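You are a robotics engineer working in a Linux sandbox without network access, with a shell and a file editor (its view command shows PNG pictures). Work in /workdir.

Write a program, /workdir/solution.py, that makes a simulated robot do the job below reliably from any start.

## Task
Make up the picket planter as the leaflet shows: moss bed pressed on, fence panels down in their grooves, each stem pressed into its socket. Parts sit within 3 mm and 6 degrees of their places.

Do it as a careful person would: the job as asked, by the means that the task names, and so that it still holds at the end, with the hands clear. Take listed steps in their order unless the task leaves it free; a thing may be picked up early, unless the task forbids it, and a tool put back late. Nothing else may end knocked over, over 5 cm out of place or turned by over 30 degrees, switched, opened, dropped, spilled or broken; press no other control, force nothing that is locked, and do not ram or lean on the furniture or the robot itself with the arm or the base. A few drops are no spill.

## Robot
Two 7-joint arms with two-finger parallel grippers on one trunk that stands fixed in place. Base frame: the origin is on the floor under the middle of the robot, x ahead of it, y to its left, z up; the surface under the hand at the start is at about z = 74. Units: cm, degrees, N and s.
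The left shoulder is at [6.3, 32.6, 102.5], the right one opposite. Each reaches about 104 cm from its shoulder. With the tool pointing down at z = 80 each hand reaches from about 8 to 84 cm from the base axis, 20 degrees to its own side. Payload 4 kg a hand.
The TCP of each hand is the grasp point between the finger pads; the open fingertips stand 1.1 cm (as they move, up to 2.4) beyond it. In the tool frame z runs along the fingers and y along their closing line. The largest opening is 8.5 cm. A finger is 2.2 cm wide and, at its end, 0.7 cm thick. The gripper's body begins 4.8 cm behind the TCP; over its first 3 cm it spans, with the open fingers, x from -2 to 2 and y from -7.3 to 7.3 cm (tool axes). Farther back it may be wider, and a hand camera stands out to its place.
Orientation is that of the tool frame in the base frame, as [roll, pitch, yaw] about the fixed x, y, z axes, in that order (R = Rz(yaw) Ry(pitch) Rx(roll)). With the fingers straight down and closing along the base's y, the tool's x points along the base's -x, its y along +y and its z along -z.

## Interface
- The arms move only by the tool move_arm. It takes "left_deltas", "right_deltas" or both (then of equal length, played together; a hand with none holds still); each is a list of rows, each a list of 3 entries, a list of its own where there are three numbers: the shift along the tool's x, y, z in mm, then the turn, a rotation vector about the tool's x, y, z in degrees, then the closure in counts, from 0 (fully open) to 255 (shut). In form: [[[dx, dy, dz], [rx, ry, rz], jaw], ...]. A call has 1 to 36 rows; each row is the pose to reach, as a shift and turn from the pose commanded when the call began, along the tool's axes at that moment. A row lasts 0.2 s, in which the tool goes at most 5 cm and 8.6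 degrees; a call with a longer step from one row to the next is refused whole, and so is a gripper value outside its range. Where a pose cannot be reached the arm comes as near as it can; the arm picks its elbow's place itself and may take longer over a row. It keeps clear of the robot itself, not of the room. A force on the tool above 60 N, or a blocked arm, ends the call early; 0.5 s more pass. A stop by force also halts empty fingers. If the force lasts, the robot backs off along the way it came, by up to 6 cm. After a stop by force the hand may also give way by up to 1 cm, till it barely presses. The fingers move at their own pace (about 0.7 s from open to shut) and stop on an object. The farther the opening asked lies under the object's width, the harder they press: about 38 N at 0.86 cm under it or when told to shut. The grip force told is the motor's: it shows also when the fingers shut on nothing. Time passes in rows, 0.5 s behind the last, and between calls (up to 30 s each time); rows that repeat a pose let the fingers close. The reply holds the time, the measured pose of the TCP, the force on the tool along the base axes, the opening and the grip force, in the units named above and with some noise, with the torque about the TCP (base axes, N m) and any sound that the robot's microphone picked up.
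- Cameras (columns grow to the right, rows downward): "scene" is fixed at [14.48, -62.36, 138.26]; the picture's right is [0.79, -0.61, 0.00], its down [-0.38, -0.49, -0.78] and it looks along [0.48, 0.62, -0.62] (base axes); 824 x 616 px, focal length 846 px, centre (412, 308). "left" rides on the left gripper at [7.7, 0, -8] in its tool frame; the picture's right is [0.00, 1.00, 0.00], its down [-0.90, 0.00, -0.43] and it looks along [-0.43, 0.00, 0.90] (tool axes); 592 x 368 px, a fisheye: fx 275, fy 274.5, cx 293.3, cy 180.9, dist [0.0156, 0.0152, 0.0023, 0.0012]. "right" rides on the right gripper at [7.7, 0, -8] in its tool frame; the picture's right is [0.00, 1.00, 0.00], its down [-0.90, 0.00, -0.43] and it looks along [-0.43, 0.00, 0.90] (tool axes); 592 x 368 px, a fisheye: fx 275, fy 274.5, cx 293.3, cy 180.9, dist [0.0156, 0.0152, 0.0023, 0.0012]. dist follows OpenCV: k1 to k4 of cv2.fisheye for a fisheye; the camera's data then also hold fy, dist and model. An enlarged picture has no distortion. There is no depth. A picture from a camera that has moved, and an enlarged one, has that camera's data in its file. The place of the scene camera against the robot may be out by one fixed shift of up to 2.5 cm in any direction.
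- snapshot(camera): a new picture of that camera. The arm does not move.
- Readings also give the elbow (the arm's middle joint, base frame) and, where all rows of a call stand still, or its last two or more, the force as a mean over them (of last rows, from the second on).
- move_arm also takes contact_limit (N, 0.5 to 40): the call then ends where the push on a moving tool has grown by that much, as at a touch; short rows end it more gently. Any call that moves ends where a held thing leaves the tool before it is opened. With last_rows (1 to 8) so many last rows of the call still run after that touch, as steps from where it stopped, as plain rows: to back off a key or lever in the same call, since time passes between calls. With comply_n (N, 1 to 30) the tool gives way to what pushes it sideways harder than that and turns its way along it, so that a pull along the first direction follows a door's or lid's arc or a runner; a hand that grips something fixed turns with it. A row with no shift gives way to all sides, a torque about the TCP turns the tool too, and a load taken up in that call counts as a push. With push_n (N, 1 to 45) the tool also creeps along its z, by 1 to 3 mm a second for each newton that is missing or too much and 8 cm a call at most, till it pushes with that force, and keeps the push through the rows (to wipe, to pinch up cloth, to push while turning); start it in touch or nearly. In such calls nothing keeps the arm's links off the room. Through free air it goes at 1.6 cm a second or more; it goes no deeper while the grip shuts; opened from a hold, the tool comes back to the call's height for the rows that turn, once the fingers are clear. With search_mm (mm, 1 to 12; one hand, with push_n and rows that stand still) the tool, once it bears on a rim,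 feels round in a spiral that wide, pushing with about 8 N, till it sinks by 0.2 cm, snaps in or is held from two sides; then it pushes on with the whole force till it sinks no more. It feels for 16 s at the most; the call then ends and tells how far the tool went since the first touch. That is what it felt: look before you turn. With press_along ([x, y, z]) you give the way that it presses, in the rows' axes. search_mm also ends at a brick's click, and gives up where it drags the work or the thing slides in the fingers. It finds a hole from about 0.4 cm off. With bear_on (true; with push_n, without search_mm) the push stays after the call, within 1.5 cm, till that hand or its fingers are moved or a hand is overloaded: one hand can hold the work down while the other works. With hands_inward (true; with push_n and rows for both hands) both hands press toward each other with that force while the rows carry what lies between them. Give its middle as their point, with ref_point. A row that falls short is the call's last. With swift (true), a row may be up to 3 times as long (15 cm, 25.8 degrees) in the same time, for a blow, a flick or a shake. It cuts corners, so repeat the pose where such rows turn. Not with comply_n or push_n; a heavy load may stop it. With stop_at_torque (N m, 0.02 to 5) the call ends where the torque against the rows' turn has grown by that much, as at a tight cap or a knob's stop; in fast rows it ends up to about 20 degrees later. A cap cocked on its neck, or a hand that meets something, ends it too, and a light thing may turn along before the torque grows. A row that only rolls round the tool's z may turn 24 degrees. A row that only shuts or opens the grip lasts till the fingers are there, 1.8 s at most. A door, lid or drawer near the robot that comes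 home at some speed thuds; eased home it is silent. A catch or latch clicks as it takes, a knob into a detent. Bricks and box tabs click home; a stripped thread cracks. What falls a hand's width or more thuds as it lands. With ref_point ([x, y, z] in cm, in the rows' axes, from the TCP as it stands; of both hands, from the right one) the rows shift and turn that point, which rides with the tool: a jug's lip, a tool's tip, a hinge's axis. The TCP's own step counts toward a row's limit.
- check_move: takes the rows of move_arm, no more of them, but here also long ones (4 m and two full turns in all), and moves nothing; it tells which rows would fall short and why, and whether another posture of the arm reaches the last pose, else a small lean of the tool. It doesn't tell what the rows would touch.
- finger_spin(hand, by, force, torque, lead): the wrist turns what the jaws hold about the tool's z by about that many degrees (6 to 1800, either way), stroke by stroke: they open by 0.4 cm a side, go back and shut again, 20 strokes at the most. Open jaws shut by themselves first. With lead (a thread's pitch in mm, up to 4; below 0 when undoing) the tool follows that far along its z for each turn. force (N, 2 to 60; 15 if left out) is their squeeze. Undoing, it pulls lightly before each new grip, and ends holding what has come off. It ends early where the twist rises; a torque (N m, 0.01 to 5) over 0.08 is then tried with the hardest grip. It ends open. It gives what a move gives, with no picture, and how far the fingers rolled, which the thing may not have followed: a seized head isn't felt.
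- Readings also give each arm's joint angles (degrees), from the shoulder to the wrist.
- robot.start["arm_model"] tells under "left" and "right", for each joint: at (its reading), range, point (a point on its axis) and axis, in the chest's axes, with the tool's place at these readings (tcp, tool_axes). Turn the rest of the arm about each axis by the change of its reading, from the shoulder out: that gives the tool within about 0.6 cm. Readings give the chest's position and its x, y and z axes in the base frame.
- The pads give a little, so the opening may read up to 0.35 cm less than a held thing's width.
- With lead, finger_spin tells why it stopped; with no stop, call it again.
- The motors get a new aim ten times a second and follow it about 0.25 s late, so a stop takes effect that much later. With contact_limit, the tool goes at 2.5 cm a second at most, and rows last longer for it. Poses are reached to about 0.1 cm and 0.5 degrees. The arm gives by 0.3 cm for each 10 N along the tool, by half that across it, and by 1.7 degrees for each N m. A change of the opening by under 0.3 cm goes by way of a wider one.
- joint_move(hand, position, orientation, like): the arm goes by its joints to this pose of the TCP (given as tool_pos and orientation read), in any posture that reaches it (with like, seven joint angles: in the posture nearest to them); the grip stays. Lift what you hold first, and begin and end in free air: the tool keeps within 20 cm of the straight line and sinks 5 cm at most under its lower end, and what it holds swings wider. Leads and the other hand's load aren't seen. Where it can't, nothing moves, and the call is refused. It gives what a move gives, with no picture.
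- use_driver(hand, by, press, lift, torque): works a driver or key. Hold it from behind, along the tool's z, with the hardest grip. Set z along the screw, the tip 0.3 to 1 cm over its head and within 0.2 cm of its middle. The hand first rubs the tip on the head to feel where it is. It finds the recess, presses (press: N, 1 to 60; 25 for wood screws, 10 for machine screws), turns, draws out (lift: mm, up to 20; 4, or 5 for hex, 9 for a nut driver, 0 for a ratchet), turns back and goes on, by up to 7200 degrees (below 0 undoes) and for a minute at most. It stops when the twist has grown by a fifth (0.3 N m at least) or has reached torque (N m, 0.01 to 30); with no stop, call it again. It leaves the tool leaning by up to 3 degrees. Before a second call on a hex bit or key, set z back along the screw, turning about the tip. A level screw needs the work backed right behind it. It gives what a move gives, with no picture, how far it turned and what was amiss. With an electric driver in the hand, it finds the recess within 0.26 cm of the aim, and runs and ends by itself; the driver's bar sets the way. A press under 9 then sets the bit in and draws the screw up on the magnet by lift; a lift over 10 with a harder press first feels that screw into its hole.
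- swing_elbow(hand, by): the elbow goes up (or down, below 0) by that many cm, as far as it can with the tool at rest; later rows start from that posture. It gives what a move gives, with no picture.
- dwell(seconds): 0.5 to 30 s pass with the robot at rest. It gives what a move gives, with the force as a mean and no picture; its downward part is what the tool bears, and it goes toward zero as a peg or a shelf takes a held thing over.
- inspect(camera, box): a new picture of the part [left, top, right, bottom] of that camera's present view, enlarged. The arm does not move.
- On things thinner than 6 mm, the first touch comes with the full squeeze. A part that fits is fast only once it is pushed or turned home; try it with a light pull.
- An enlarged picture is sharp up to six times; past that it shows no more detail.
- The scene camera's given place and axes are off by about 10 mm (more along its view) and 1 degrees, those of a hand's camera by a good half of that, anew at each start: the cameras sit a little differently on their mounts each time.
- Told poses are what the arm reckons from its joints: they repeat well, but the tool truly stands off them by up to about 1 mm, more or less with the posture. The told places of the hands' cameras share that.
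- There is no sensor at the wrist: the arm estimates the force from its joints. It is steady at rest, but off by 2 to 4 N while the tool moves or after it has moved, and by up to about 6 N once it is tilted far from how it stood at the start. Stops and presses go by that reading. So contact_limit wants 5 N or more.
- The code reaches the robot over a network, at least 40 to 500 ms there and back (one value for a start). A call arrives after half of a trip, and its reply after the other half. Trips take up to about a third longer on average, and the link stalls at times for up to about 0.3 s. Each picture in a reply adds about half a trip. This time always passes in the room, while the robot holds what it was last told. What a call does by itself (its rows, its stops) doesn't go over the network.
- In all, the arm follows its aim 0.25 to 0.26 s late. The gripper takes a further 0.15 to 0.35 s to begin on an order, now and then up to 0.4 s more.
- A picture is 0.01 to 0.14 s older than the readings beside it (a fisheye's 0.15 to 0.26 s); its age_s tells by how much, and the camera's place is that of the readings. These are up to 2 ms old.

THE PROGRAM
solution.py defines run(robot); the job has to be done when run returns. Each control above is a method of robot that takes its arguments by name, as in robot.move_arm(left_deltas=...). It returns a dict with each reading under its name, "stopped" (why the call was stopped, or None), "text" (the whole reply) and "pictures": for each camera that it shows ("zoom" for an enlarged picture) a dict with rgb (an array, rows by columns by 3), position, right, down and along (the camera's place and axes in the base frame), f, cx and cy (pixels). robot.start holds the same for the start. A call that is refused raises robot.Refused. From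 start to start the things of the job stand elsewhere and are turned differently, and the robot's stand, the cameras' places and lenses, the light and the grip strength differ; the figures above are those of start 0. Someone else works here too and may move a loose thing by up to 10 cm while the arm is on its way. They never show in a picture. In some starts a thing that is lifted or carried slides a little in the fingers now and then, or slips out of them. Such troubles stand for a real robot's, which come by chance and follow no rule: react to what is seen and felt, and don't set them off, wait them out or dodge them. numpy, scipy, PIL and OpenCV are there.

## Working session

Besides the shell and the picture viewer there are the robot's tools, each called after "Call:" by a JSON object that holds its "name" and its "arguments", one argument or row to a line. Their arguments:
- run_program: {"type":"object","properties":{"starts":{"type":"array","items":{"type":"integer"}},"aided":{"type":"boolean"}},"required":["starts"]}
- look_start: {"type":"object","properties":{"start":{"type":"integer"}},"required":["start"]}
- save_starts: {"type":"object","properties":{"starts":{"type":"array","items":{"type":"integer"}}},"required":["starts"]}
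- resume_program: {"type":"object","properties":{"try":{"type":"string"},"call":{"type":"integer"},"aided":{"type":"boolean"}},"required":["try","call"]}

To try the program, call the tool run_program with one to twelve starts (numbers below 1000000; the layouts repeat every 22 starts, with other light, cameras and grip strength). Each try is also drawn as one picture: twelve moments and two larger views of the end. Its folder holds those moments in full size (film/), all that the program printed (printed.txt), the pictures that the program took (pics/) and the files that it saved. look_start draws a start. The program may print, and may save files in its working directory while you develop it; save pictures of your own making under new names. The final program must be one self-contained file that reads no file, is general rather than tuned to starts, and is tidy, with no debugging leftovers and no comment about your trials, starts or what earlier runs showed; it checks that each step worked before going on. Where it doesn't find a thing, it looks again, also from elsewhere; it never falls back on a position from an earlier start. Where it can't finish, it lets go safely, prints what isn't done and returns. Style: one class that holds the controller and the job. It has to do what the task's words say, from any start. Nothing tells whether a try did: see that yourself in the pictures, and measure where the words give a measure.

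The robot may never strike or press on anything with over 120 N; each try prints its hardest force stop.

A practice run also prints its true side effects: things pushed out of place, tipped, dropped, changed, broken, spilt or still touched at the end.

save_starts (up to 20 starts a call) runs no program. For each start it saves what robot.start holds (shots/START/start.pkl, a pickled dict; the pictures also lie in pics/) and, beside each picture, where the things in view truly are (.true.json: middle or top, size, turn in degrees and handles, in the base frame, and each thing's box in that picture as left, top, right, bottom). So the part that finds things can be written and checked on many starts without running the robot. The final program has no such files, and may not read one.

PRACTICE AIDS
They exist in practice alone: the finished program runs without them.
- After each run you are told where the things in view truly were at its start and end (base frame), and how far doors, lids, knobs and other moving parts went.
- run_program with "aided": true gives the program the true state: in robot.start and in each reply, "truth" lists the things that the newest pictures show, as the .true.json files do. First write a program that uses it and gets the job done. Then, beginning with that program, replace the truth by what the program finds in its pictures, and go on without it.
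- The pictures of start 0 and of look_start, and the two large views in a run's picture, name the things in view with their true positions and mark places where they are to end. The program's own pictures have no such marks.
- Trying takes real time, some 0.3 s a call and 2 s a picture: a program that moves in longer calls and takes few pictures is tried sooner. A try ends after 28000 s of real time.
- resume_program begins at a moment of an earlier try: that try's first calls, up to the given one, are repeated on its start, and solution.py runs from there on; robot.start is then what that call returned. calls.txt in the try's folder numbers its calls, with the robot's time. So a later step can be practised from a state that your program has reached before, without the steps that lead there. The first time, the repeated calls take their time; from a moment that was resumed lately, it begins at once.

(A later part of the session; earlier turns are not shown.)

```bash
cd /workdir && sed -n 1,330p src/job.py
```

```text
# ---------------------------------------------------------------- the job

BACK = 7.0
LIFT = 3.5
CLEAR = 1.5
TRIES = 3
SURVEY = [(-2, 12, 15), (-4, 12, 40), (-4, 36, 40), (-2, 36, 15), (-2, 24, 22)]
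SIGHT_LINES = np.array([(cos(up) * cos(way), cos(up) * sin(way), sin(up))
                        for up in (30, 43, 56, 69) for way in range(0, 360, 15)])
FRAMINGS = np.array([turn(z=roll) @ turn(y=aside) @ turn(x=-14) @ inv(CAMERA)
                     for roll in range(0, 360, 45) for aside in (-28, 0, 28)])


class PlanterJob:
    """Controls both arms and does the job. A step that does not work out raises RuntimeError and is tried anew."""

    def __init__(self, robot):
        self.robot, self.readings = robot, robot.start
        chest = frame(robot.start["chest position"], np.array(robot.start["chest axes"]).T)
        self.shoulder = {hand: carry(chest, (6, 33 * side, 0)) for hand, side in SIDE.items()}
        self.fisheye = {hand: as_view(robot.start["pictures"][hand]) for hand in SIDE}
        self.mount = dict.fromkeys(SIDE, CAMERA)
        self.tint = dict.fromkeys(SIDE)
        self.opening = dict.fromkeys(SIDE, WIDE)
        self.held = dict.fromkeys(SIDE)
        self.heard = ""
        self.setbacks, self.chance = 0, np.random.default_rng(0)
        self.base = self.board = None
        self.ground = [block((15, 130), about(100), (0, TABLE + 29))]
        self.fixtures = []
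        self.things = []

    # ------------------------------------------------------------ what is where

    def tool(self, hand):
        axes = Rotation.from_euler("xyz", self.readings[hand + "_orientation"], degrees=True).as_matrix()
        return frame(self.readings[hand + "_tool_pos"], axes)

    def width(self, hand):
        return self.readings[hand + "_gripper_width"]

    def load(self, hand):
        """Blocks of the hand and of what it holds, in the tool's frame."""
        thing = self.held[hand]
        return np.array([*gripper(self.width(hand)), *(thing.in_hand @ thing.model.blocks if thing else ())])

    def arm(self, hand, parked=False, empty=False):
        """Blocks of a whole arm, as it stands or as it would when parked."""
        tool, elbow = self.tool(hand), np.array(self.readings[hand + "_elbow"])
        if parked:
            tool = self.parking(hand)
            elbow = postures(hand, self.shoulder[hand], tool[None])[2][0]
        load = gripper(self.width(hand)) if empty else self.load(hand)
        return np.array([*tool @ load, limb(elbow, wrist_of(tool)), limb(self.shoulder[hand], elbow)])

    def standing(self, but=None):
        """Blocks of the things that are not in a hand."""
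        return [solid for thing in self.things if thing is not but and thing.in_hand is None
                for solid in thing.pose @ thing.model.blocks]

    def obstacles(self, hand, but=None, other_parked=False):
        return np.array([*self.ground, *self.fixtures, *self.standing(but), *grown(self.arm(OTHER[hand], other_parked), 1.5)])

    def placed(self, kind=None):
        return [thing for thing in self.things if thing.seat is not None and kind in (None, thing.kind)]

    def open_seats(self, kind):
        return [seat for seat in SEATS[kind] if all(apart(seat, thing.seat)[0] > 1 for thing in self.placed(kind))]

    def whim(self, count=None):
        """Chance amounts to add to merits, so that a step that failed is tried in another way."""
        return 4 * min(self.setbacks, 3) * self.chance.standard_normal(count)

    # ------------------------------------------------------------ moving

    def take_readings(self, reply):
        self.readings = reply
        self.heard += " ".join(line for line in reply["text"].splitlines() if line.startswith("heard"))
        for hand, thing in self.held.items():
            if thing:
                thing.pose = self.tool(hand) @ thing.in_hand
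                if self.width(hand) < min(0.45 * thing.width, 0.3):
                    self.held[hand], thing.in_hand = None, None
                    raise RuntimeError(f"the {thing.kind} slipped out of the fingers")

    def command(self, hand, steps, **options):
        jaw = 255 if self.opening[hand] == SHUT else int(np.clip((8.55 - self.opening[hand]) / 0.0335, 0, 255))
        rows = [[(10 * step[:3, 3]).tolist(), turn_of(step).tolist(), jaw] for step in steps]
        self.take_readings(self.robot.move_arm(**{hand + "_deltas": rows}, **options))

    def move(self, hand, *stops, step=4.0, **options):
        """Go in straight lines through the poses and come to rest. False where the arm was stopped or fell short."""
        while len(stops):
            path = between([self.tool(hand), *stops], step)
            path, stops = path[:21], path[21:]
            self.command(hand, inv(self.tool(hand)) @ [*path, *[path[-1]] * 3], **options)
            distance, angle = apart(path[-1], self.tool(hand))
            if self.readings["stopped"] or distance > 1.5 or angle > 5:
                return False
        return True

    def set_fingers(self, hand, opening):
        self.opening[hand] = opening
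        self.command(hand, [np.eye(4)] * 4)

    def swing(self, hand, goal):
        """Go by the joints into the elbow-up posture that the ways are planned for."""
        like = postures(hand, self.shoulder[hand], goal[None])[0][0]
        orientation = Rotation.from_matrix(goal[:3, :3]).as_euler("xyz", degrees=True)
        self.take_readings(self.robot.joint_move(hand=hand, position=goal[:3, 3].tolist(),
                                                 orientation=orientation.tolist(), like=like.tolist()))
        self.command(hand, [np.eye(4)] * 2)

    def room_for(self, hand, poses, load, obstacles):
        """For each tool pose: the joint angles, their margin to the limits and the gap round the load and forearm."""
        angles, margin, elbows = postures(hand, self.shoulder[hand], poses)
        forearms = np.array(list(map(limb, elbows, wrist_of(poses))))
        return angles, margin, gaps(np.concatenate([poses[:, None] @ load, forearms[:, None]], 1), obstacles)

    def way_to(self, hand, goal):
        """The stops of the shortest free way to a tool pose, or None. Only straight up from its ends it may be narrow."""
        load, obstacles, ends = self.load(hand), self.obstacles(hand), [self.tool(hand), goal]
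        stops = [shift(z=rise) @ end for rise in (0, 2, 5, 12, 22) for end in ends] + [end @ shift(z=-8) for end in ends]
        lifts = len(stops)
        stops += [shift(*12 * unit((self.shoulder[hand] - end[:3, 3])[:2]), rise) @ end for rise in (4, 14) for end in ends]
        stops += [towards(end[:3, 3] + rise * Z, -Z, end[:3, 0] - 0.1 * end[:3, 2]) for rise in (10, 20) for end in ends]
        stops += [shift(48, SIDE[hand] * y, 108) @ turn(z=yaw) @ DOWN for y in (0, 35) for yaw in (-120, -60, 0, 60, 120)]
        _, margins, room = self.room_for(hand, np.array(stops), load, obstacles)

        @cache
        def passable(a, b):
            angles, margin, gap = self.room_for(hand, np.array([stops[a], *between([stops[a], stops[b]], 2)]), load, obstacles)
            straight = a < 2 and b < lifts and b % 2 == a
            return (gap.min() > (min(CLEAR, 0.6 * room[a], room[a]) - 0.05 if straight else CLEAR)
                    and margin.min() > min(4, margins[0] - 2) and abs(np.diff(angles, axis=0)).max() < 200)

        cost = np.array([[6 + np.dot(apart(a, b), (1, 0.2)) for a in stops] for b in stops])
        cost[:, 2:][:, (room[2:] < CLEAR) | (margins[2:] < 4)] = np.inf
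        while True:
            previous, chain = dijkstra(cost, indices=0, return_predecessors=True)[1], [1]
            if previous[1] < 0:
                return None
            while chain[0]:
                chain.insert(0, previous[chain[0]])
            barred = next((edge for edge in zip(chain, chain[1:]) if not passable(*sorted(edge))), None)
            if not barred:
                return [stops[k] for k in chain[1:]]
            cost[barred] = np.inf

    def route(self, hand, *goals, ask_room=True):
        """Go to the first of the tool poses to which there is a free way and give its number.

        The other arm makes room if need be.
        """
        for number, goal in enumerate(goals):
            stops = self.way_to(hand, goal)
            if stops:
                if not self.move(hand, *stops):
                    raise RuntimeError(f"the {hand} hand did not get through")
                return number
        if not ask_room or self.held[OTHER[hand]]:
            raise RuntimeError(f"the {hand} hand has no free way")
        self.route(OTHER[hand], self.parking(OTHER[hand]), ask_room=False)
        return self.route(hand, *goals, ask_room=False)

    def parking(self, hand):
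        return shift(50, (self.base.pose[1, 3] if self.base else 0) + 42 * SIDE[hand], 110) @ DOWN

    def park(self, hand):
        if apart(self.tool(hand), self.parking(hand))[0] > 2:
            self.route(hand, self.parking(hand))

    # ------------------------------------------------------------ looking

    def look(self, hand, points=None):
        """A picture from the hand's camera, enlarged round the points if there are any."""
        tool = self.tool(hand)
        if points is None:
            picture = self.robot.snapshot(camera=hand)["pictures"][hand]
            self.tint[hand] = tint_of(picture["rgb"].astype(float))
        else:
            size = np.array(self.fisheye[hand].rgb.shape[1::-1])
            uv = pixels(self.fisheye[hand], carry(inv(tool @ self.mount[hand]), points)).clip(0, size)
            middle, half = (uv.min(0) + uv.max(0)) / 2, np.maximum(np.ptp(uv, axis=0) / 2 + 12, 45)
            window = np.r_[(middle - half).clip(0, size - 40), (middle + half).clip(40, size)]
            picture = self.robot.inspect(camera=hand, box=[int(v) for v in window])["pictures"]["zoom"]
        lens = inv(tool @ CAMERA) @ towards(picture["position"], picture["along"], picture["right"])
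        return as_view(picture, hand=hand, lens=lens, camera=tool @ self.mount[hand] @ lens, tint=self.tint[hand],
                       fingers=tool @ gripper(self.width(hand))[:7])

    def aim_camera(self, hand, points, sides, but=None, keep_out=()):
        """Bring the camera to where it sees the points freely, from near one of the given sides."""
        middle, distance = points.mean(0), max(22, 1.2 * norm(np.ptp(points, axis=0)))
        screens = np.array([*self.fixtures, *self.standing(but), *self.arm(OTHER[hand], empty=True)])
        poses, merit = [], []
        for line, farther in product(SIGHT_LINES, (0, 7)):
            eye = middle + (distance + farther) * line
            worth = 40 * (np.array(sides) @ line).max() - 50 * screened(points, eye, screens).mean() - farther / 2
            poses += list(towards(eye, -line, Z) @ FRAMINGS)
            merit += [worth + self.whim()] * len(FRAMINGS)
        poses = np.array(poses)
        margin, wrists = postures(hand, self.shoulder[hand], poses)[1], wrist_of(poses)
        merit = (merit + np.minimum(margin, 25) / 2 - norm(wrists - wrist_of(self.parking(hand)), axis=1) / 5
                 - norm(turn_of(inv(self.tool(hand)) @ poses), axis=1) / 25)
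        order = np.array([k for k in np.argsort(-merit) if margin[k] > 10][:500], int)
        order = order[self.room_for(hand, poses[order], self.load(hand), np.array([*self.obstacles(hand), *keep_out]))[2] > 2]
        unlike = np.sort(np.unique(np.round(wrists[order] / 12), axis=0, return_index=True)[1])
        self.route(hand, *poses[order[unlike[:10]]])

    def covers(self, view, thing):
        """The blocks that may hide the thing in a view, in the camera's frame."""
        hands = [solid for hand in SIDE for solid in self.tool(hand) @ gripper(self.width(hand)) if hand != view.hand]
        others = [solid for other in self.things if other is not thing for solid in other.pose @ other.model.blocks]
        return inv(view.camera) @ np.array([*view.fingers, *hands, *others])

    def calibrate(self, hand):
        """Find how the camera sits on the hand from where it sees the finger pads."""
        sights = []
        for opening in (SHUT, WIDE):
            self.set_fingers(hand, opening)
            self.set_fingers(hand, opening)
            view = self.look(hand, carry(self.tool(hand), PADS[opening].points))
            sights.append((view, PADS[opening], lambda p, lens=view.lens: inv(CAMERA @ nudge(p) @ lens), None, np.zeros((0, 4, 4))))
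        for start in sorted(product(np.linspace(-1, 1, 6), np.linspace(-0.8, 0.8, 5), (-1, 0, 1)), key=norm):
            found, _ = fit(sights, [*start, 0, 0, 0], [0.3, 0.3, 0.5, 0.1, 0.1, 0.1], (0.4, 0.3, 0.2))
            found, shares = fit(sights, found, [0.3] * 6, (0.2, 0.1, 0.06))
            if shares.mean() > 0.92:
                self.mount[hand] = CAMERA @ nudge(found)
                return True
        return False

    def fit_thing(self, thing, views, guesses, spread):
        """Fit the thing's pose to the views, from each of the guesses: the best pose and how well it agrees."""
        model, middle = thing.model, middle_of(thing)
        covers = [self.covers(view, thing) for view in views]
        results = []
        for pose, rough in product(guesses, ((0.4, 0.25), (1.2, 0.7, 0.4, 0.25))):
            for body, cue, reaches in ((model.rough, model.cue, rough), (model.body, None, (0.25, 0.15, 0.08))):
                sights = [(view, body, lambda p, view=view: inv(view.camera) @ nudge_about(middle, p) @ pose, cue, cover)
                          for view, cover in zip(views, covers)]
                found, shares = fit(sights, np.zeros(6), spread, reaches)
                pose = nudge_about(middle, found) @ pose
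            results.append((pose, np.nan_to_num(shares)))
        return max(results, key=lambda result: result[1].mean() - 0.05 * apart(result[0], thing.pose)[0])

    def locate(self, thing):
        """Look at a thing from two sides and find its pose."""
        middle, points = middle_of(thing), corners(thing.pose @ thing.model.blocks)
        hand = min(SIDE, key=lambda hand: norm(self.shoulder[hand] - middle))
        across = np.r_[np.linalg.eigh(np.cov(points[:, :2].T))[1][:, 0], 0]
        along = np.cross(Z, across)
        self.park(OTHER[hand])
        views = []
        for side in sorted((across, -across), key=lambda side: side @ (middle - self.tool(hand)[:3, 3])):
            self.aim_camera(hand, points, [cos(55) * side + sin(55) * Z], thing)
            views.append(self.look(hand, corners(grown(thing.pose @ thing.model.blocks, 1.5))))
        guesses = [shift(*slide * along) @ thing.pose for slide in (0, -1.4, 1.4)]
        if thing.pose[2, 2] < 0.7:
            guesses = [nudge_about(middle, (0, 0, 0, 0, 0, yaw)) @ pose for pose in guesses for yaw in (0, -14, 14, 166, 180, 194)]
        level = thing.pose[2, 2] > 0.999
        pose, shares = self.fit_thing(thing, views, guesses, [1, 1, 0.5, *[0.002 if level else 4] * 2, 6])
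        if shares.min() < 0.3:
            raise RuntimeError(f"the {thing.kind} is not where it was seen")
        thing.pose = pose

    def find_base(self):
        stances = [shift(z=TABLE + BOARD) @ turn(z=yaw) for yaw in range(-90, 90, 5)]
        for x, y in ((42, 20), (32, 26), (52, 23)):
            views = []
            for hand, side in SIDE.items():
                self.swing(hand, shift(x, side * y, 112) @ turn(y=-28) @ DOWN)
                views.append(self.look(hand))
            score, pose = scan(plan_layers(views, (52, 0), (40, 45), 0.6), KIT[BASE].paint, stances)
            if score > 0.3:
                self.base = new_thing(BASE, pose)
                return
        raise RuntimeError("the planter base was not found")

    def survey(self, offset=(0, 0)):
        """Wide pictures from all over the work."""
        views, over = [], shift(*self.base.pose[:2, 3] + offset, TABLE + 36)
        for hand, side in SIDE.items():
            self.set_fingers(hand, WIDE)
            for x, y, tilt in SURVEY:
                self.swing(hand, shift(x, side * y) @ over @ turn(y=-tilt) @ DOWN)
                views.append(self.look(hand))
            self.swing(hand, self.parking(hand))
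        return views

    def find_room(self, views):
        """Find the base, the board and the leaflet; the arms stay over the table."""
        centre, level = self.base.pose[:2, 3], shift(z=TABLE + BOARD)
        plans = plan_layers(views, centre, (40, 70), 0.5)
        self.base.pose = scan(plans, KIT[BASE].paint, [level @ turn(z=yaw) for yaw in range(-90, 90, 2)])[1]
        self.things = [self.base]
        wood = {"wood": filling([corners(block(about(16), about(44), (-0.1, 0)))], 0.4)}
        self.board = scan(plans, wood, [shift(*-self.base.pose[:2, 3]) @ self.base.pose])[1]
        self.ground = [block((0, 150), about(150), (0, TABLE)), self.board @ BOARD_TOP]
        self.fixtures = [find_leaflet(views, self.base.pose) @ turn(y=LEAFLET_LEAN) @ block((-0.5, 5), about(25), (0, 31))]
        self.fixtures += [shift(*self.board[:2, 3]) @ block(about(80), (70 * side, 90 * side), (0, 200)) for side in (-1, 1)]

    def find_parts(self, views):
        """Find the loose parts, the surest of each kind first; what is found hides nothing else."""
        self.things = [self.base, *self.placed()]
        for kind in (BED, RED, YELLOW, TUFT, LONG, SHORT):
            model = KIT[kind]
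            for _ in self.open_seats(kind):
                hidden = [self.fixtures[0], *grown(np.array(self.standing()), 0.2)]
                plans = plan_layers(views, self.board[:2, 3] + (3, 0), (30, 62), 0.4, hidden)
                on_board = (abs(carry(inv(self.board), plans.grid)[..., :2]) < (13, 42.5)).all(-1)
                for rest in model.rests:
                    upright = rest[2, 2] > 0.7
                    yaws = range(0, 360, 10) if not upright else [0] if model.turns is ANY_TURN else range(0, 180, 5)
                    levels = [TABLE + BOARD] if upright else [TABLE + BOARD, TABLE]
                    poses = [shift(z=z) @ turn(z=yaw) @ rest for z in levels for yaw in yaws]
                    score, pose = scan(plans, model.paint, poses, on_board if "pale" in model.paint else 1)
                    if score > (0.15 if kind in (LONG, SHORT) else 0.27):
                        self.things.append(new_thing(kind, pose))
                        break

    def find_holders(self, views):
        """The rack lies under the panels; a holder spans two tulips and its dark empty hole."""
        plans = plan_layers(views, self.board[:2, 3], (20, 48), 0.2)
        dark = cv2.dilate(plans.layer("dark", TABLE + BOARD + 1.6), np.ones((5, 5)))
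        tulips = [thing.pose[:3, 3] for thing in self.things if thing.kind in (RED, YELLOW)]
        for a, b in product(tulips, repeat=2):
            holes = [dark.flat[norm(plans.grid[..., :2] - end[:2], axis=-1).argmin()] for end in (2 * a - b, 2 * b - a)]
            if 1 < norm(a - b) < 8 and holes[0] >= holes[1]:
                self.fixtures.append(towards(a, Z, a - b) @ block(about(8.6), about(1.3), (-0.2, 1.4)))
        self.fixtures += [thing.pose @ block(about(1.8), about(2), (0, 1.7)) for thing in self.things if thing.kind in (LONG, SHORT)]
```

```bash
cd /workdir && sed -n 330,660p src/job.py
```

```text
        self.fixtures += [thing.pose @ block(about(1.8), about(2), (0, 1.7)) for thing in self.things if thing.kind in (LONG, SHORT)]

    # ------------------------------------------------------------ planning

    def rate(self, hand, thing, grip, poses, rise=LIFT, slack=0.0):
        """How well the hand can take or leave the thing in each of the poses with that grip; -inf where it can't.

        With slack it may graze what stands about by that much.
        """
        tools, obstacles, blocks = poses @ grip.tool, self.obstacles(hand, thing, other_parked=True), gripper(grip.opening)
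        obstacles[len(self.ground):] = grown(obstacles[len(self.ground):], -slack)
        stations = np.stack([tools @ shift(z=-back) for back in (0, BACK / 2, BACK)] + [shift(z=rise) @ tools], 1)
        margin = postures(hand, self.shoulder[hand], stations.reshape(-1, 4, 4))[1].reshape(-1, 4).min(1)
        able, merit = margin > 8, np.full(len(poses), -np.inf)
        able[able] = gaps(tools[able, None] @ np.array([*blocks[:4], *gripper(grip.width)[:2]]), obstacles, 0.1) > 0.03
        if able.any():
            room = self.room_for(hand, stations[able].reshape(-1, 4, 4), blocks[4:], obstacles)[2].reshape(-1, 4).min(1)
            merit[able] = np.where(room > 0.35, np.minimum(margin[able], 25) + 8 * np.minimum(room, 1.5), -np.inf)
        return merit

    def seats_for(self, thing):
        """The poses on the base in which the thing may go next. The far side of the fence comes first."""
        seats = self.open_seats(thing.kind)
        return np.concatenate([seat @ thing.model.turns for seat in seats if seat[0, 3] == seats[0][0, 3]])

    def rate_seats(self, hand, thing, grip, poses):
        """How well the thing, gripped in each of the poses, goes to each of its seats. Tulips keep their heading."""
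        goals = self.base.pose @ self.seats_for(thing)
        turning = norm(turn_of((inv(poses)[:, None] @ goals).reshape(-1, 4, 4)), axis=1).reshape(len(poses), -1)
        merit = self.rate(hand, thing, grip, goals, thing.model.hover) if grip.firm else -np.inf
        return merit - turning / (2 if thing.kind in (RED, YELLOW) else 30)

    def rate_spots(self, thing):
        """Poses in which the thing would lie clear on the board, and how well it gets from each to a seat."""
        spots = np.array([self.board @ shift(x, y) @ turn(z=yaw) @ thing.model.rests[-1] @ half for half in HALF_TURNS
                          for x in range(-12, 13, 4) for y in range(-36, 37, 8) for yaw in range(0, 360, 30)])
        blocks = spots[:, None] @ thing.model.blocks
        inside = abs(corners(inv(self.board @ BOARD_TOP) @ blocks)[:, :2]).reshape(len(spots), -1).max(1) < 0.97
        spots = spots[inside][gaps(blocks[inside], np.array([*self.fixtures, *self.standing(thing)])) > 2]
        setters = [SimpleNamespace(hand=hand, grip=grip, merit=self.rate_seats(hand, thing, grip, thing.pose[None]).max() - grip.cost)
                   for hand, grip in product(SIDE, thing.model.grips)]
        onward = np.full(len(spots), -np.inf)
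        for way in best_of(setters, 4):
            onward = np.maximum(onward, self.rate(way.hand, thing, way.grip, spots) + way.merit)
        onward = np.tile(onward.reshape(2, -1).max(0), 2) - norm(spots[:, :3, 3] - thing.pose[:3, 3], axis=1) / 8
        return spots[onward > -np.inf], onward[onward > -np.inf]

    def plan(self, thing, slack):
        """The best ways to take the thing so that it can go to a seat, or else to a spot from which it can."""
        leans = (0, -9, 9) if thing.kind == BED else (0,)
        takes = np.concatenate([thing.model.turns @ nudge_about(2 * Z, (0, 0, 0, 0, lean, 0)) for lean in leans])
        direct, takers = [], []
        for hand, grip in product(SIDE, thing.model.grips):
            take = self.rate(hand, thing, grip, thing.pose @ takes, slack=slack)
            take += self.whim() - grip.cost - 100 * abs(takes[:, 2, 0])
            if take.max() > -np.inf:
                merit = take + self.rate_seats(hand, thing, grip, thing.pose @ takes).max(1)
                direct.append(SimpleNamespace(merit=merit.max(), hand=hand, grip=grip, take=takes[merit.argmax()]))
                takers.append(SimpleNamespace(merit=take.max(), hand=hand, grip=grip, take=takes[take.argmax()]))
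        if best_of(direct) or not takers:
            return best_of(direct, 4)
        (spots, onward), takers = self.rate_spots(thing), best_of(takers, 6)
        for way in takers:
            way.merit += np.max(self.rate(way.hand, thing, way.grip, spots) + onward) if len(spots) else -np.inf
        return best_of(takers, 4)


    # ------------------------------------------------------------ handling

    def approach(self, thing, way):
        """Bring the open hand in front of the thing. False where there is no free way."""
        self.set_fingers(way.hand, way.grip.opening)
        stops = self.way_to(way.hand, thing.pose @ way.take @ way.grip.tool @ shift(z=-BACK))
        return bool(stops) and self.move(way.hand, *stops)

    def pick(self, thing, way):
        """Grip the thing after a last look at it, and lift it."""
        hand, grip, take = way.hand, way.grip, way.take
        view = self.look(hand, corners(grown(thing.pose @ thing.model.blocks, 1)))
        pose, shares = self.fit_thing(thing, [view], [thing.pose], [0.5, 0.5, 0.001, 0.002, 0.002, 2])
        if shares[0] < 0.35 or apart(pose, thing.pose)[0] > 1:
            raise RuntimeError(f"the {thing.kind} is not where it was seen")
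        thing.pose, tool = pose, pose @ take @ grip.tool
        if self.move(hand, tool @ shift(z=-5), tool @ shift(z=-0.8), step=0.5, contact_limit=10):
            self.move(hand, tool, step=0.2, contact_limit=8)
        if apart(self.tool(hand), tool)[0] > 0.5:
            self.withdraw(hand)
            raise RuntimeError(f"the fingers met something beside the {thing.kind}")
        self.set_fingers(hand, SHUT)
        if not (0.6 < self.width(hand) / grip.width < 1.4 if grip.firm else 0.35 < self.width(hand) < grip.opening - 0.2):
            self.set_fingers(hand, grip.opening)
            self.withdraw(hand)
            raise RuntimeError(f"the fingers did not get the {thing.kind}")
        self.held[hand], thing.grip, thing.in_hand = thing, grip, inv(self.tool(hand)) @ pose @ take
        thing.in_hand[1, 3], thing.width = 0, self.width(hand)
        if not self.move(hand, shift(z=LIFT) @ self.tool(hand), step=1):
            raise RuntimeError(f"the {thing.kind} did not come up")

    def bring(self, hand, pose, rise=0.0):
        """The tool pose that has the held thing in the given pose, or above it."""
        return shift(z=rise) @ pose @ inv(self.held[hand].in_hand)

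    def withdraw(self, hand):
        self.move(hand, self.tool(hand) @ shift(z=-BACK), step=1.5, contact_limit=20)

    def release(self, hand):
        thing, self.held[hand] = self.held[hand], None
        thing.in_hand = None
        self.set_fingers(hand, thing.grip.opening)
        self.withdraw(hand)

    def lay_down(self, hand):
        """Put the held thing on the board, such that it can be taken anew in a better grip."""
        thing = self.held[hand]
        spots, onward = self.rate_spots(thing)
        spots = spots[ranking(self.rate(hand, thing, thing.grip, spots) + onward)] if len(spots) else ()
        spot = spots[self.route(hand, *(self.bring(hand, spot, 4) for spot in spots))]
        if self.move(hand, self.bring(hand, spot, 1), contact_limit=8):
            self.move(hand, self.bring(hand, spot, 0.05), step=0.2, contact_limit=6)
        self.release(hand)

    def measure(self, hand, seat, leeway):
        """Look at the held thing and the planter with both cameras.

        Renews how the thing sits in the hand and where the planter stands; gives the seat's pose.
        """
        thing, tool, goal = self.held[hand], self.tool(hand), self.base.pose @ seat
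        anchors = [self.base, *self.placed(BED)]
        points = np.vstack([corners(thing.pose @ thing.model.blocks), corners(grown(goal @ thing.model.blocks[:1], 4))])
        views = [self.look(hand, points), self.look(OTHER[hand], points)]

        def sight(view, body):
            def place(p):
                camera = view.camera if view.hand == hand else nudge_about(goal[:3, 3], p[12:]) @ view.camera
                pose = tool @ nudge(p[:6]) @ thing.in_hand if body is thing else nudge_about(goal[:3, 3], p[6:12]) @ body.pose
                return inv(camera) @ pose
            return view, body.model.body, place, None, self.covers(view, body)

        part, planter = [sight(view, thing) for view in views], [sight(view, body) for view in views for body in anchors]
        loose, arms = thing.model.play, np.array([0.15, 0.15, 0.1, 0.02, 0.02, 0.4, 0.1, 0.1, 0.1, 0.2, 0.2, 0.2])
        found, _ = fit(planter, np.zeros(18), [*loose, *arms], (0.4, 0.25, 0.12))
        starts = product((0, -1.2, 1.2), (0, -0.7, 0.7), (0, -10, 10)) if leeway else [(0, 0, 0)]
        fits = [fit(part, [x, 0, z, 0, tilt, 0, *found[6:]], [*loose, *arms / 100], (0.6, 0.35, 0.2, 0.1)) for x, z, tilt in starts]
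        found = max(fits, key=lambda result: np.nansum(result[1]) - 0.03 * norm(result[0][:6] / loose))[0]
        found, shares = fit(part + planter, found, [*loose, *arms / 2], (0.25, 0.15, 0.1, 0.06))
        if not (np.nanmin(shares[:2], initial=1) > 0.3 and shares[1] > 0.3 and np.nanmean(shares[2:]) > 0.3):
            raise RuntimeError(f"the {thing.kind} could not be made out in the hand")
        thing.in_hand = nudge(found[:6]) @ thing.in_hand
        thing.pose = tool @ thing.in_hand
        for body in (self.base, *self.placed()):
            body.pose = nudge_about(goal[:3, 3], found[6:12] * (1, 1, 1, 0, 0, 1)) @ body.pose
        return self.base.pose @ seat

    def watch(self, hand, goal):
        """Bring the other hand to where it sees the held thing over its seat and is out of the way."""
        thing, tool = self.held[hand], self.bring(hand, goal)
        sides = [cos(35) * side * tool[:3, 1] + sin(35) * Z for side in (-1, 1)]
        keep_out = grown(np.concatenate([tool @ shift(z=-back) @ gripper(thing.grip.opening) for back in (0, BACK)]), 1.5)
        points = thing.model.body.points
        points = points[points[:, 2] < PANEL_HEIGHT + 0.1]
        self.aim_camera(OTHER[hand], carry(thing.pose, points[::len(points) // 60]), sides, keep_out=keep_out[6:])

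    def line_up(self, hand, seat):
        """Bring the held thing's foot just over its seat; gives the seat's pose."""
        thing, model = self.held[hand], self.held[hand].model
        for attempt in range(3):
            before, goal = thing.pose, self.measure(hand, seat, attempt == 0)
            miss = max(misplacement(thing.pose, shift(z=model.hover) @ goal, model), apart(before, thing.pose)[1] / 8)
            self.move(hand, self.bring(hand, goal, model.hover))
            if miss < 0.4:
                break
        for _ in range(5):
            self.move(hand, self.bring(hand, goal, model.entry), step=0.5, contact_limit=8)
            if misplacement(thing.pose, shift(z=thing.pose[2, 3] - goal[2, 3]) @ goal, model) < 0.07:
                break
        return goal

    def insert(self, hand, seat, goal):
        """Put the lined-up thing in. A panel is seen to run in both grooves; the other parts are heard to snap."""
        thing, model = self.held[hand], self.held[hand].model
        self.heard = ""
        if not model.snaps:
            self.move(hand, self.bring(hand, goal, model.entry - 1.6), step=0.15, contact_limit=6)
            goal = self.measure(hand, seat, False)
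            if misplacement(thing.pose, shift(z=model.entry - 1.6) @ goal, model) > 0.5:
                return False
        for force in (13, 22) if model.snaps else (6, 10):
            self.press(hand, goal, force)
            if "snap" in self.heard if model.snaps else thing.pose[2, 3] < goal[2, 3] + 0.2:
                return True
        return False

    def seat(self, hand, seats):
        """Put the held thing into one of the seats and let go of it."""
        thing, model = self.held[hand], self.held[hand].model
        seat = seats[self.route(hand, *(self.bring(hand, goal, model.hover) for goal in self.base.pose @ seats))]
        self.watch(hand, self.base.pose @ seat)
        for _ in range(2):
            goal = self.line_up(hand, seat)
            if self.insert(hand, seat, goal) or self.is_fast(hand, goal):
                thing.seat = seat
                self.release(hand)
                thing.pose = self.base.pose @ seat
                return
        raise RuntimeError(f"the {thing.kind} did not go home")

    def is_fast(self, hand, goal):
        """Draw the held thing back up with a light pull; True where it is in its seat and holds against that."""
        thing = self.held[hand]
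        above = shift(z=goal[2, 3] + thing.model.hover - thing.pose[2, 3]) @ self.tool(hand)
        if self.move(hand, above, step=0.2, contact_limit=7):
            return False
        if misplacement(thing.pose, goal, thing.model) < 0.5:
            return True
        self.move(hand, above, step=0.2, contact_limit=20)
        return False

    def press(self, hand, goal, force):
        """Push the held thing down to its seat, till it resists by that force, and ease off."""
        model, idle = self.held[hand].model, self.readings[hand + "_contact_force"][2]
        rise = min(0.6, self.held[hand].pose[2, 3] - goal[2, 3])
        if self.move(hand, self.bring(hand, goal, rise), step=0.25, contact_limit=force):
            self.move(hand, self.bring(hand, goal, -0.05 * force if model.snaps else -0.1), step=0.07, contact_limit=force)
        surplus = self.readings[hand + "_contact_force"][2] - idle - 3
        if surplus > 0:
            self.move(hand, shift(z=0.03 * surplus) @ self.tool(hand))

    # ------------------------------------------------------------ the steps

    def prepare(self):
        for hand in SIDE:
            self.swing(hand, self.parking(hand))
        self.find_base()
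        for hand in SIDE:
            self.swing(hand, self.parking(hand))
            if not self.calibrate(hand):
                raise RuntimeError(f"the {hand} camera could not be calibrated")
        views = self.survey()
        self.find_room(views)
        self.find_parts(views)
        self.find_holders(views)
        self.locate(self.base)

    def fetch(self, kind):
        """Pick up a loose part of that kind; gives the hand that holds it."""
        loose = [thing for thing in self.things if thing.kind == kind and thing.seat is None]
        for slack, thing in product((0, 0.25, 0.5), loose):
            if not slack and thing.pose[2, 2] < 0.999:
                self.locate(thing)
            for way in self.plan(thing, slack):
                self.park(OTHER[way.hand])
                if self.approach(thing, way):
                    self.pick(thing, way)
                    return way.hand
        raise RuntimeError(f"no {kind} can be taken")

    def add(self, kind):
        """Bring one more part of a kind to its seat, or nearer to it."""
        hand = next((hand for hand in SIDE if self.held[hand]), None) or self.fetch(kind)
        thing = self.held[hand]
        seats = self.seats_for(thing)[ranking(self.rate_seats(hand, thing, thing.grip, thing.pose[None])[0])]
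        if len(seats):
            self.seat(hand, seats)
        else:
            self.lay_down(hand)

    def inspect_planter(self):
        for hand, side in SIDE.items():
            self.park(OTHER[hand])
            parts = [thing for thing in self.placed() if side * (thing.pose - self.base.pose)[1, 3] > -1]
            points = np.vstack([corners(thing.pose @ thing.model.blocks) for thing in parts if thing.kind != BED])
            views = []
            for way in (-1, 1):
                self.aim_camera(hand, points, [unit(np.array([way, 0.6 * side, 0.8]))])
                views.append(self.look(hand, points))
            for thing in parts:
                self.fit_thing(thing, views, [thing.pose], [0.3, 0.3, 0.3, 2, 2, 2])

    def retreat(self, hand):
        """Park the hand in the planned posture; where no way is found, it goes straight up first."""
        try:
            self.park(hand)
        except RuntimeError:
            self.move(hand, shift(z=max(0, TABLE + 28 - self.tool(hand)[2, 3])) @ self.tool(hand), contact_limit=20)
        self.swing(hand, self.parking(hand))

    def recover(self, attempt):
        """Clear the work and, unless a part is in hand, look for everything anew and from other places."""
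        for hand in SIDE:
            self.retreat(hand)
        if self.board is not None and not any(self.held.values()):
            self.find_parts(self.survey((3 * cos(130 * attempt), 5 * sin(130 * attempt))))

    def persist(self, step, *arguments):
        """Try a step till it works out; False if it never does."""
        for self.setbacks in range(TRIES):
            try:
                if self.setbacks:
                    self.recover(self.setbacks)
                step(*arguments)
                return True
            except (RuntimeError, self.robot.Refused) as trouble:
                print(f"Setback: {trouble}.")
        return False

    def run(self):
        going = self.persist(self.prepare)
        for kind in SEATS:
            for _ in range(3 * len(SEATS[kind])):
                if going and self.open_seats(kind):
                    going = self.persist(self.add, kind)
            going = going and not self.open_seats(kind)
        if going:
            self.persist(self.inspect_planter)
        for hand in SIDE:
            self.retreat(hand)
        missing = [f"{len(self.open_seats(kind))} x {kind}" for kind in SEATS if self.open_seats(kind)]
        print("Not done: " + ", ".join(missing) if missing else "The planter is made up.")


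def run(robot):
    PlanterJob(robot).run()
```

```bash
cd /workdir && cat src/dbg.py dev.py fake.py build.sh ed.py rep.py
```

```text
import pickle,time,traceback,os
np.set_printoptions(precision=2,suppress=True,linewidth=200)
LOG=open('log.txt','w')
def log(*a): print(*a,file=LOG); LOG.flush()
_fit=fit
LAST={}
def fit(sights,start,spread,reaches):
    r=_fit(sights,start,spread,reaches); LAST['r']=r; return r
_scan=scan
def scan(plans,paint,poses,*a):
    r=_scan(plans,paint,poses,*a); log('   scan',list(paint),round(float(r[0]),2),None if r[1] is None else r[1][:3,3]); return r
class Spy:
    def __init__(s,r): s.r=r; s.start=r.start; s.Refused=r.Refused; s.truth={}; s.n=0; s.take(r.start)
    def take(s,rep):
        t=rep.get('truth')
        if t: s.new=(t['things'] if isinstance(t,dict) else t)
    def __getattr__(s,name):
        def call(**k):
            rep=getattr(s.r,name)(**k); s.n+=1; s.take(rep)
            ex=[l for l in rep['text'].split('\n') if not l.startswith(('left_','right_','chest','time_s','truth')) and 'joints allow' not in l]
            if name in('move_arm','joint_move') and (rep['stopped'] or ex): log(f'   #{s.n}',name,rep['stopped'],[e[:200] for e in ex])
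            return rep
        return call
def strip(t): return None if t is None else {k:v for k,v in vars(t).items() if k!='model'}
class Dbg(PlanterJob):
    def __init__(s,robot):
        super().__init__(robot); s.nv=0; os.makedirs('views',exist_ok=True)
    def true(s,thing):
        T=[t for t in getattr(s.robot,'new',[]) if thing.kind.split()[0] in t['name'] and thing.kind.split()[1] in t['name']]
        if not T: return ''
        c=middle_of(thing); t=min(T,key=lambda t:norm(t['centre']-c))
        return f"true d={np.array(t['centre'])-c} yaw {t['yaw']} tilt {t['tilt']}"
    def say(s,thing):
        p=thing.pose; ax=p[:3,2] if p[2,2]<.7 else p[:3,0]
        return f"{thing.kind} {middle_of(thing)} yaw {np.degrees(np.arctan2(ax[1],ax[0])):.1f} tilt {np.degrees(np.arccos(min(1,p[2,2]))):.1f} {s.true(thing)}"
    def look(s,hand,points=None):
        v=super().look(hand,points); s.nv+=1; v.n=s.nv
        d=dict(vars(v)); d['rgb']=cv2.imencode('.jpg',v.rgb.astype(np.uint8),[1,97,cv2.IMWRITE_JPEG_SAMPLING_FACTOR,cv2.IMWRITE_JPEG_SAMPLING_FACTOR_444])[1]
        d['state']=dict(things=[strip(t) for t in s.things],readings={k:x for k,x in s.readings.items() if k not in('pictures','truth','arm_model')},base=strip(s.base),board=s.board,ground=s.ground,fixtures=s.fixtures,mount=s.mount,shoulder=s.shoulder,truth=getattr(s.robot,'new',None),call=s.robot.n)
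        pickle.dump(d,open(f'views/{s.nv:03d}.pkl','wb')); return v
    def calibrate(s,hand):
        r=super().calibrate(hand); log('calibrate',hand,r,*LAST['r'],'v',s.nv,'cpu',time.process_time()); return r
    def fit_thing(s,thing,views,guesses,spread):
        t=time.process_time(); r=super().fit_thing(thing,views,guesses,spread); old=thing.pose; thing.pose=r[0]
        log('  fit',[v.n for v in views],views[0].hand[0],r[1],'moved',np.round(apart(old,r[0]),2),s.say(thing),f'{time.process_time()-t:.1f}s'); thing.pose=old; return r
    def find_parts(s,views):
        t=time.process_time(); super().find_parts(views); log('parts',[v.n for v in views],f'{time.process_time()-t:.1f}s')
        for t in s.things: log('    ',s.say(t))
    def pick(s,thing,w):
        g=thing.pose@w.take@w.grip.tool
        log('  pick',w.hand,'merit',round(w.merit,1),'w',w.grip.width,'cost',round(w.grip.cost,1),'z',g[:3,2],'x',g[:3,0],'call',s.robot.n); super().pick(thing,w); log('  got',s.width(w.hand))
    def set_fingers(s,hand,opening):
        super().set_fingers(hand,opening)
        if opening==SHUT and s.board is not None: log('   shut',s.width(hand),s.readings[hand+'_contact_force'])
    def lay_down(s,hand): th=s.held[hand]; super().lay_down(hand); log('  laid',s.say(th),'call',s.robot.n)
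    def press(s,hand,goal,force): super().press(hand,goal,force); log('  pressed',hand,(inv(s.base.pose)@goal)[:3,3],'z',s.tool(hand)[:3,2],s.heard)
    def move(s,hand,*stops,**k):
        r=super().move(hand,*stops,**k); e=apart(stops[-1],s.tool(hand))
        if not r or k.get('step',1)<.16: log(f'   #{s.robot.n} move',hand[0],r,k,'left',(stops[-1]-s.tool(hand))[:3,3],round(e[1],1),'F',s.readings[hand+'_contact_force'],'w',s.width(hand),'' if r or 'contact_limit' in k else (s.readings[hand+'_joint angles'],postures(hand,s.shoulder[hand],stops[-1][None])[:2]))
        return r
    def measure(s,hand,seat,leeway):
        th=s.held[hand]; t=time.process_time()
        try: g=super().measure(hand,seat,leeway)
        finally: p,sh=LAST['r']; log('  meas',[s.nv-1,s.nv],sh,'grip',p[:6],'base',p[6:9],'w',p[12:15],f'{time.process_time()-t:.1f}s')
        log('       off',(th.pose-g)[:3,3],turn_of(th.pose@inv(g)),s.true(th)); return g
    def aim_camera(s,hand,points,sides,*a,**k):
        super().aim_camera(hand,points,sides,*a,**k); eye=(s.tool(hand)@CAMERA)[:3,3]; d=eye-points.mean(0)
        log('  aim',hand[0],unit(d),round(norm(d)),'side',round((np.array(sides)@unit(d)).max(),2),'hidden',round(screened(points,eye,np.array([*s.fixtures,*s.standing(a[0] if a else None),*s.arm(OTHER[hand],empty=True)])).mean(),2))
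    def add(s,kind):
        log(f'== {kind} call {s.robot.n} t={s.readings["time_s"]} cpu {time.process_time():.0f}')
        try: super().add(kind)
        except Exception as e: log('!! ',repr(e),'call',s.robot.n,'view',s.nv); raise
def run(robot):
    j=Dbg(Spy(robot))
    try: j.run()
    finally: log('end calls',j.robot.n,'views',j.nv,'t',j.readings['time_s'],'cpu',time.process_time())
import pickle,time,glob,os,json,sys
for _f in ('head','geo','body','pic','parts','find','job'):
    exec(compile(open(f'/workdir/src/{_f}.py').read(),f'/workdir/src/{_f}.py','exec'))
from PIL import Image
np.set_printoptions(precision=2,suppress=True,linewidth=190)
def view(run,n):
    if not run.startswith('runs'): run=sorted(glob.glob(f'runs/*{run}'))[-1]
    v=SimpleNamespace(**pickle.load(open(f'{run}/views/{n:03d}.pkl','rb'))); v.rgb=cv2.imdecode(v.rgb,1).astype(np.float32); v.colours={}; return v
def job_at(v):
    s=v.state; j=PlanterJob.__new__(PlanterJob)
    j.things=[SimpleNamespace(**t,model=KIT[t['kind']]) for t in s['things']]
    j.base=j.things[0] if j.things else SimpleNamespace(**s['base'],model=KIT[BASE]) if s['base'] else None
    j.readings=s['readings']; j.held=dict.fromkeys(SIDE)
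    for k in('board','ground','fixtures','mount','shoulder'): setattr(j,k,s[k])
    for t in j.things:
        if t.in_hand is not None: j.held[min(SIDE,key=lambda h:apart(j.tool(h)@t.in_hand,t.pose)[0])]=t
    return j
def u8(a,s=1):
    a=np.clip(a,0,255).astype(np.uint8)
    if a.ndim==2: a=np.dstack([a]*3)
    return cv2.resize(a,None,fx=s,fy=s,interpolation=cv2.INTER_AREA if s<1 else cv2.INTER_CUBIC) if s!=1 else a.copy()
def out(ims,c=3,n='v/a.png'):
    H=max(i.shape[0] for i in ims);W=max(i.shape[1] for i in ims);o=np.zeros((H*((len(ims)+c-1)//c),W*min(c,len(ims)),3),np.uint8)
    for k,i in enumerate(ims): o[k//c*H:k//c*H+i.shape[0],k%c*W:k%c*W+i.shape[1]]=u8(i)
    Image.fromarray(o).save(n)
def truth(n):
    T={}
    for m in range(n%22,26,22):
      for c in ('scene','left','right'):
        for t in json.load(open(f'shots/{m}/pics/000_{c}.true.json'))['things']: T[(t['name'],tuple(t['centre']))]=t
    return list(T.values())
def draw(view,body,pose,reach=.1,cue=None,covers=np.zeros((0,4,4)),s=1,im=None):
    if im is None: im=u8(view.rgb,s)
    m=match_edges(view,body,pose,reach,cue,covers)
    if m:
        e=misfit(view,m,pose)
        for u,ee,w in zip(pixels(view,carry(pose,m.points)),e,m.weight):
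            cv2.circle(im,tuple(int(round(16*((k+.5)*s-.5))) for k in u),14,(0,0,255) if abs(ee)<max(1.2,.05*m.per_cm) and w>.3 else (255,0,0),-1,cv2.LINE_AA,4)
    return im
def overlay(v,j,things,s=1):
    im=u8(v.rgb,s)
    for t in things: draw(v,t.model.body,inv(v.camera)@t.pose,covers=j.covers(v,t),s=s,im=im)
    return im
from dev import *
class Fake(PlanterJob):
    def __init__(s,n,verbose=False,seed=0):
        s.verbose=verbose; T=truth(n); s.t=0; s.calls=0; s.notes=[]; s.rng=np.random.default_rng(n+100*seed)
        start=pickle.load(open('shots/0/start.pkl','rb'))
        class R: pass
        r=R(); r.start=start; r.Refused=KeyError; super().__init__(r); s.readings=dict(start); s.readings['stopped']=None; s.T=T; s.n=n; s.seed=seed
    def put(s,hand,pose):
        q,m,e=postures(hand,s.shoulder[hand],pose[None]); R=s.readings
        R[hand+'_tool_pos']=pose[:3,3].copy(); R[hand+'_orientation']=Rotation.from_matrix(pose[:3,:3]).as_euler('xyz',degrees=True); R[hand+'_elbow']=e[0]; R[hand+'_joint angles']=q[0]
        w=s.opening[hand]
        if w==SHUT: w=s.held[hand].grip.width if s.held[hand] else s.want
        R[hand+'_gripper_width']=w; R['text']='heard: snap'; s.take_readings(R); return m[0]
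    want=0
    def command(s,hand,steps,**o):
        d=norm(np.diff(np.r_[[[0,0,0]],np.array(steps)[:,:3,3]],axis=0),axis=1)
        s.t+=(np.maximum(d/2.5,.2).sum() if o else .2*len(steps))+.65; s.calls+=1
        assert len(steps)<=36 and d.max()<5
        s.put(hand,s.tool(hand)@steps[-1])
    def swing(s,hand,goal): s.put(hand,goal); s.t+=5
    def look(s,hand,points=None): s.t+=.1; return SimpleNamespace(hand=hand)
    def fit_thing(s,thing,views,guesses,spread,*a,**k): return thing.pose,np.ones(len(views))
    def measure(s,hand,seat,leeway): s.t+=1; return s.base.pose@seat
    def press(s,hand,goal,force): s.move(hand,s.bring(hand,goal)); s.t+=5
    def pick(s,thing,w):
        s.want=w.grip.width; s.notes.append(f"{thing.kind[0]}{w.hand[0].upper()}{w.merit:.0f}")
        if s.verbose: g=thing.pose@w.take@w.grip.tool; print(round(s.t),thing.kind,thing.pose[:3,3],w.hand,round(w.merit),g[:3,2],'w',w.grip.width,'cost',w.grip.cost)
        super().pick(thing,w)
    def lay_down(s,hand): s.notes[-1]+='*'; super().lay_down(hand)
    def find_parts(s,views): pass
    def survey(s,*a): s.t+=70
    def aim_camera(s,hand,points,sides,*a,**k):
        super().aim_camera(hand,points,sides,*a,**k); eye=(s.tool(hand)@CAMERA)[:3,3]; d=eye-points.mean(0)
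        h=screened(points,eye,np.array([*s.fixtures,*s.standing(a[0] if a else None),*s.arm(OTHER[hand],empty=True)])).mean()
        if s.verbose: print('    aim',hand[0],unit(d),round(norm(d)),'side',round((np.array(sides)@unit(d)).max(),2),'hidden',round(h,2))
        if s.held[OTHER[hand]]: s.notes[-1]+=f"({(np.array(sides)@unit(d)).max()*10:.0f},{h*10:.0f})"
    def prepare(s):
        seen=[]; L=None
        b=[t for t in s.T if t['name']=='planter base'][0]['centre']; B=shift(b[0],b[1],75.2)
        s.base=new_thing(BASE,B); s.things=[s.base]
        for t in s.T:
            c=np.array(t['centre']); nm=t['name']
            if any(nm==a and norm(c-p)<1 for a,p in seen): continue
            seen.append((nm,c))
            if 'leaflet' in nm: L=shift(c[0],c[1],74)@turn(z=t['yaw']+90)@shift(-9.65)
            elif nm==BED: s.things.append(new_thing(BED,shift(c[0],c[1],75.2)@turn(z=(t['yaw']+180)%180-90)))
            elif 'panel' in nm: s.things.append(new_thing(LONG if 'long' in nm else SHORT,shift(c[0],c[1],75.2)))
            elif 'tulip' in nm: s.things.append(new_thing(nm,shift(c[0],c[1],75.4)))
            elif nm==TUFT: s.things.append(new_thing(nm,shift(*c)@turn(z=t['yaw']-90)@turn(y=t['tilt'])@turn(z=180)@shift(z=-4.95)))
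        if L is None: L=B@shift(s.rng.uniform(27,30),s.rng.uniform(-5,12),-1.2)@turn(z=s.rng.uniform(-8,8))
        s.board=B@shift(4); s.set_room(L) if hasattr(s,'set_room') else None
        s.ground=[block((0,150),about(150),(0,TABLE)),s.board@BOARD_TOP]
        s.fixtures=[L@turn(y=LEAFLET_LEAN)@block((-.5,5),about(25),(0,31))]+[shift(*s.board[:2,3])@block(about(80),(70*side,90*side),(0,200)) for side in(-1,1)]
        s.fixtures+=[B@shift(x,-31)@block(about(1.3),about(8.6),(0,1.6)) for x in(6,-4.5)]+[t.pose@block(about(1.8),about(2),(0,1.7)) for t in s.things if t.kind in(LONG,SHORT)]
        for h in SIDE: s.put(h,s.parking(h))
        s.t=130
    def add(s,*a):
        try: super().add(*a)
        except RuntimeError as e:
            s.notes.append(f'[{e}]')
            if s.verbose: import traceback; traceback.print_exc()
            raise
def one(n):
    import io,contextlib
    t=time.time(); j=Fake(n)
    try:
        with contextlib.redirect_stdout(io.StringIO()): j.run()
    except RuntimeError as e: j.notes.append(f'<<{e}>>')
    return f"{n} {len(j.placed())} t={j.t:.0f} cpu={time.time()-t:.0f} "+' '.join(j.notes)
if __name__=='__main__':
    if len(sys.argv)>1: j=Fake(int(sys.argv[1]),True); j.run(); print(j.t,j.notes)
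    else:
        from multiprocessing import Pool
        for l in Pool(2).imap(one,range(22)): print(l,flush=True)
#!/bin/bash
cd /workdir
python - "$1" <<'P'
import sys
s="\n\n\n".join(open(f'src/{f}.py').read().strip() for f in 'head geo body pic parts find job'.split())+"\n"
open('final.py','w').write(s)
open('solution.py','w').write(s+(open('src/dbg.py').read() if sys.argv[1]!='final' else ''))
P
def sub(f,a,b,n=1):
    f=f'/workdir/src/{f}.py'; s=open(f).read(); assert s.count(a)>=1,(f,a); assert n==0 or s.count(a)==n,(f,a,s.count(a)); open(f,'w').write(s.replace(a,b))
def meth(name,new,f='job'):
    """replace a method/function by name"""
    import re
    f=f'/workdir/src/{f}.py'; s=open(f).read()
    m=re.search(r'^( *)def '+name+r'\(.*?(?=^\1(?:def |# ---)|^\S(?<![)\]])|\Z)',s[:],re.S|re.M) if False else None
    L=s.split('\n'); i=next(k for k,l in enumerate(L) if l.lstrip().startswith(f'def {name}(') and len(l)-len(l.lstrip()) in(0,4) and (f.endswith('job.py') and l.startswith('    ') or not f.endswith('job.py') and not l.startswith(' ')))
    ind=len(L[i])-len(L[i].lstrip()); k=i+1
    while k<len(L) and (not L[k].strip() or len(L[k])-len(L[k].lstrip())>ind): k+=1
    while not L[k-1].strip(): k-=1
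    L[i:k]=new.strip('\n').split('\n') if new.strip() else []
    open(f,'w').write('\n'.join(L))
from dev import *
import re
def pairs(run):
    L=open(f'runs/{run}/log.txt').read()
    return [(int(a),int(b)) for a,b in re.findall(r'meas \[(\d+), (\d+)\]',L)]
def true_of(v,th):
    T=[t for t in v.state['truth'] or [] if all(w in t['name'] for w in th.kind.split())]
    return min(T,key=lambda t:norm(t['centre']-middle_of(th))) if T else None
def replay(run,a,b,leeway=False):
    V=[view(run,a),view(run,b)]; j=job_at(V[0]); hand=V[0].hand; th=j.held[hand]; it=iter(V); j.look=lambda h,p=None:next(it)
    seat=min((s@t for s in SEATS[th.kind] for t in th.model.turns),key=lambda s:np.dot(apart(j.base.pose@s,th.pose),(1,.02)))
    g=j.measure(hand,seat,leeway); return j,th,g,V
if __name__=='__main__':
    for run in sys.argv[1:]:
        for a,b in pairs(run):
            j,th,g,V=replay(run,a,b); t=true_of(V[1],th)
            print(run,a,th.kind,(th.pose-g)[:3,3],turn_of(th.pose@inv(g)),'mis',round(misplacement(th.pose,shift(z=th.pose[2,3]-g[2,3])@g,th.model),2),t and t['centre']-middle_of(th))
```

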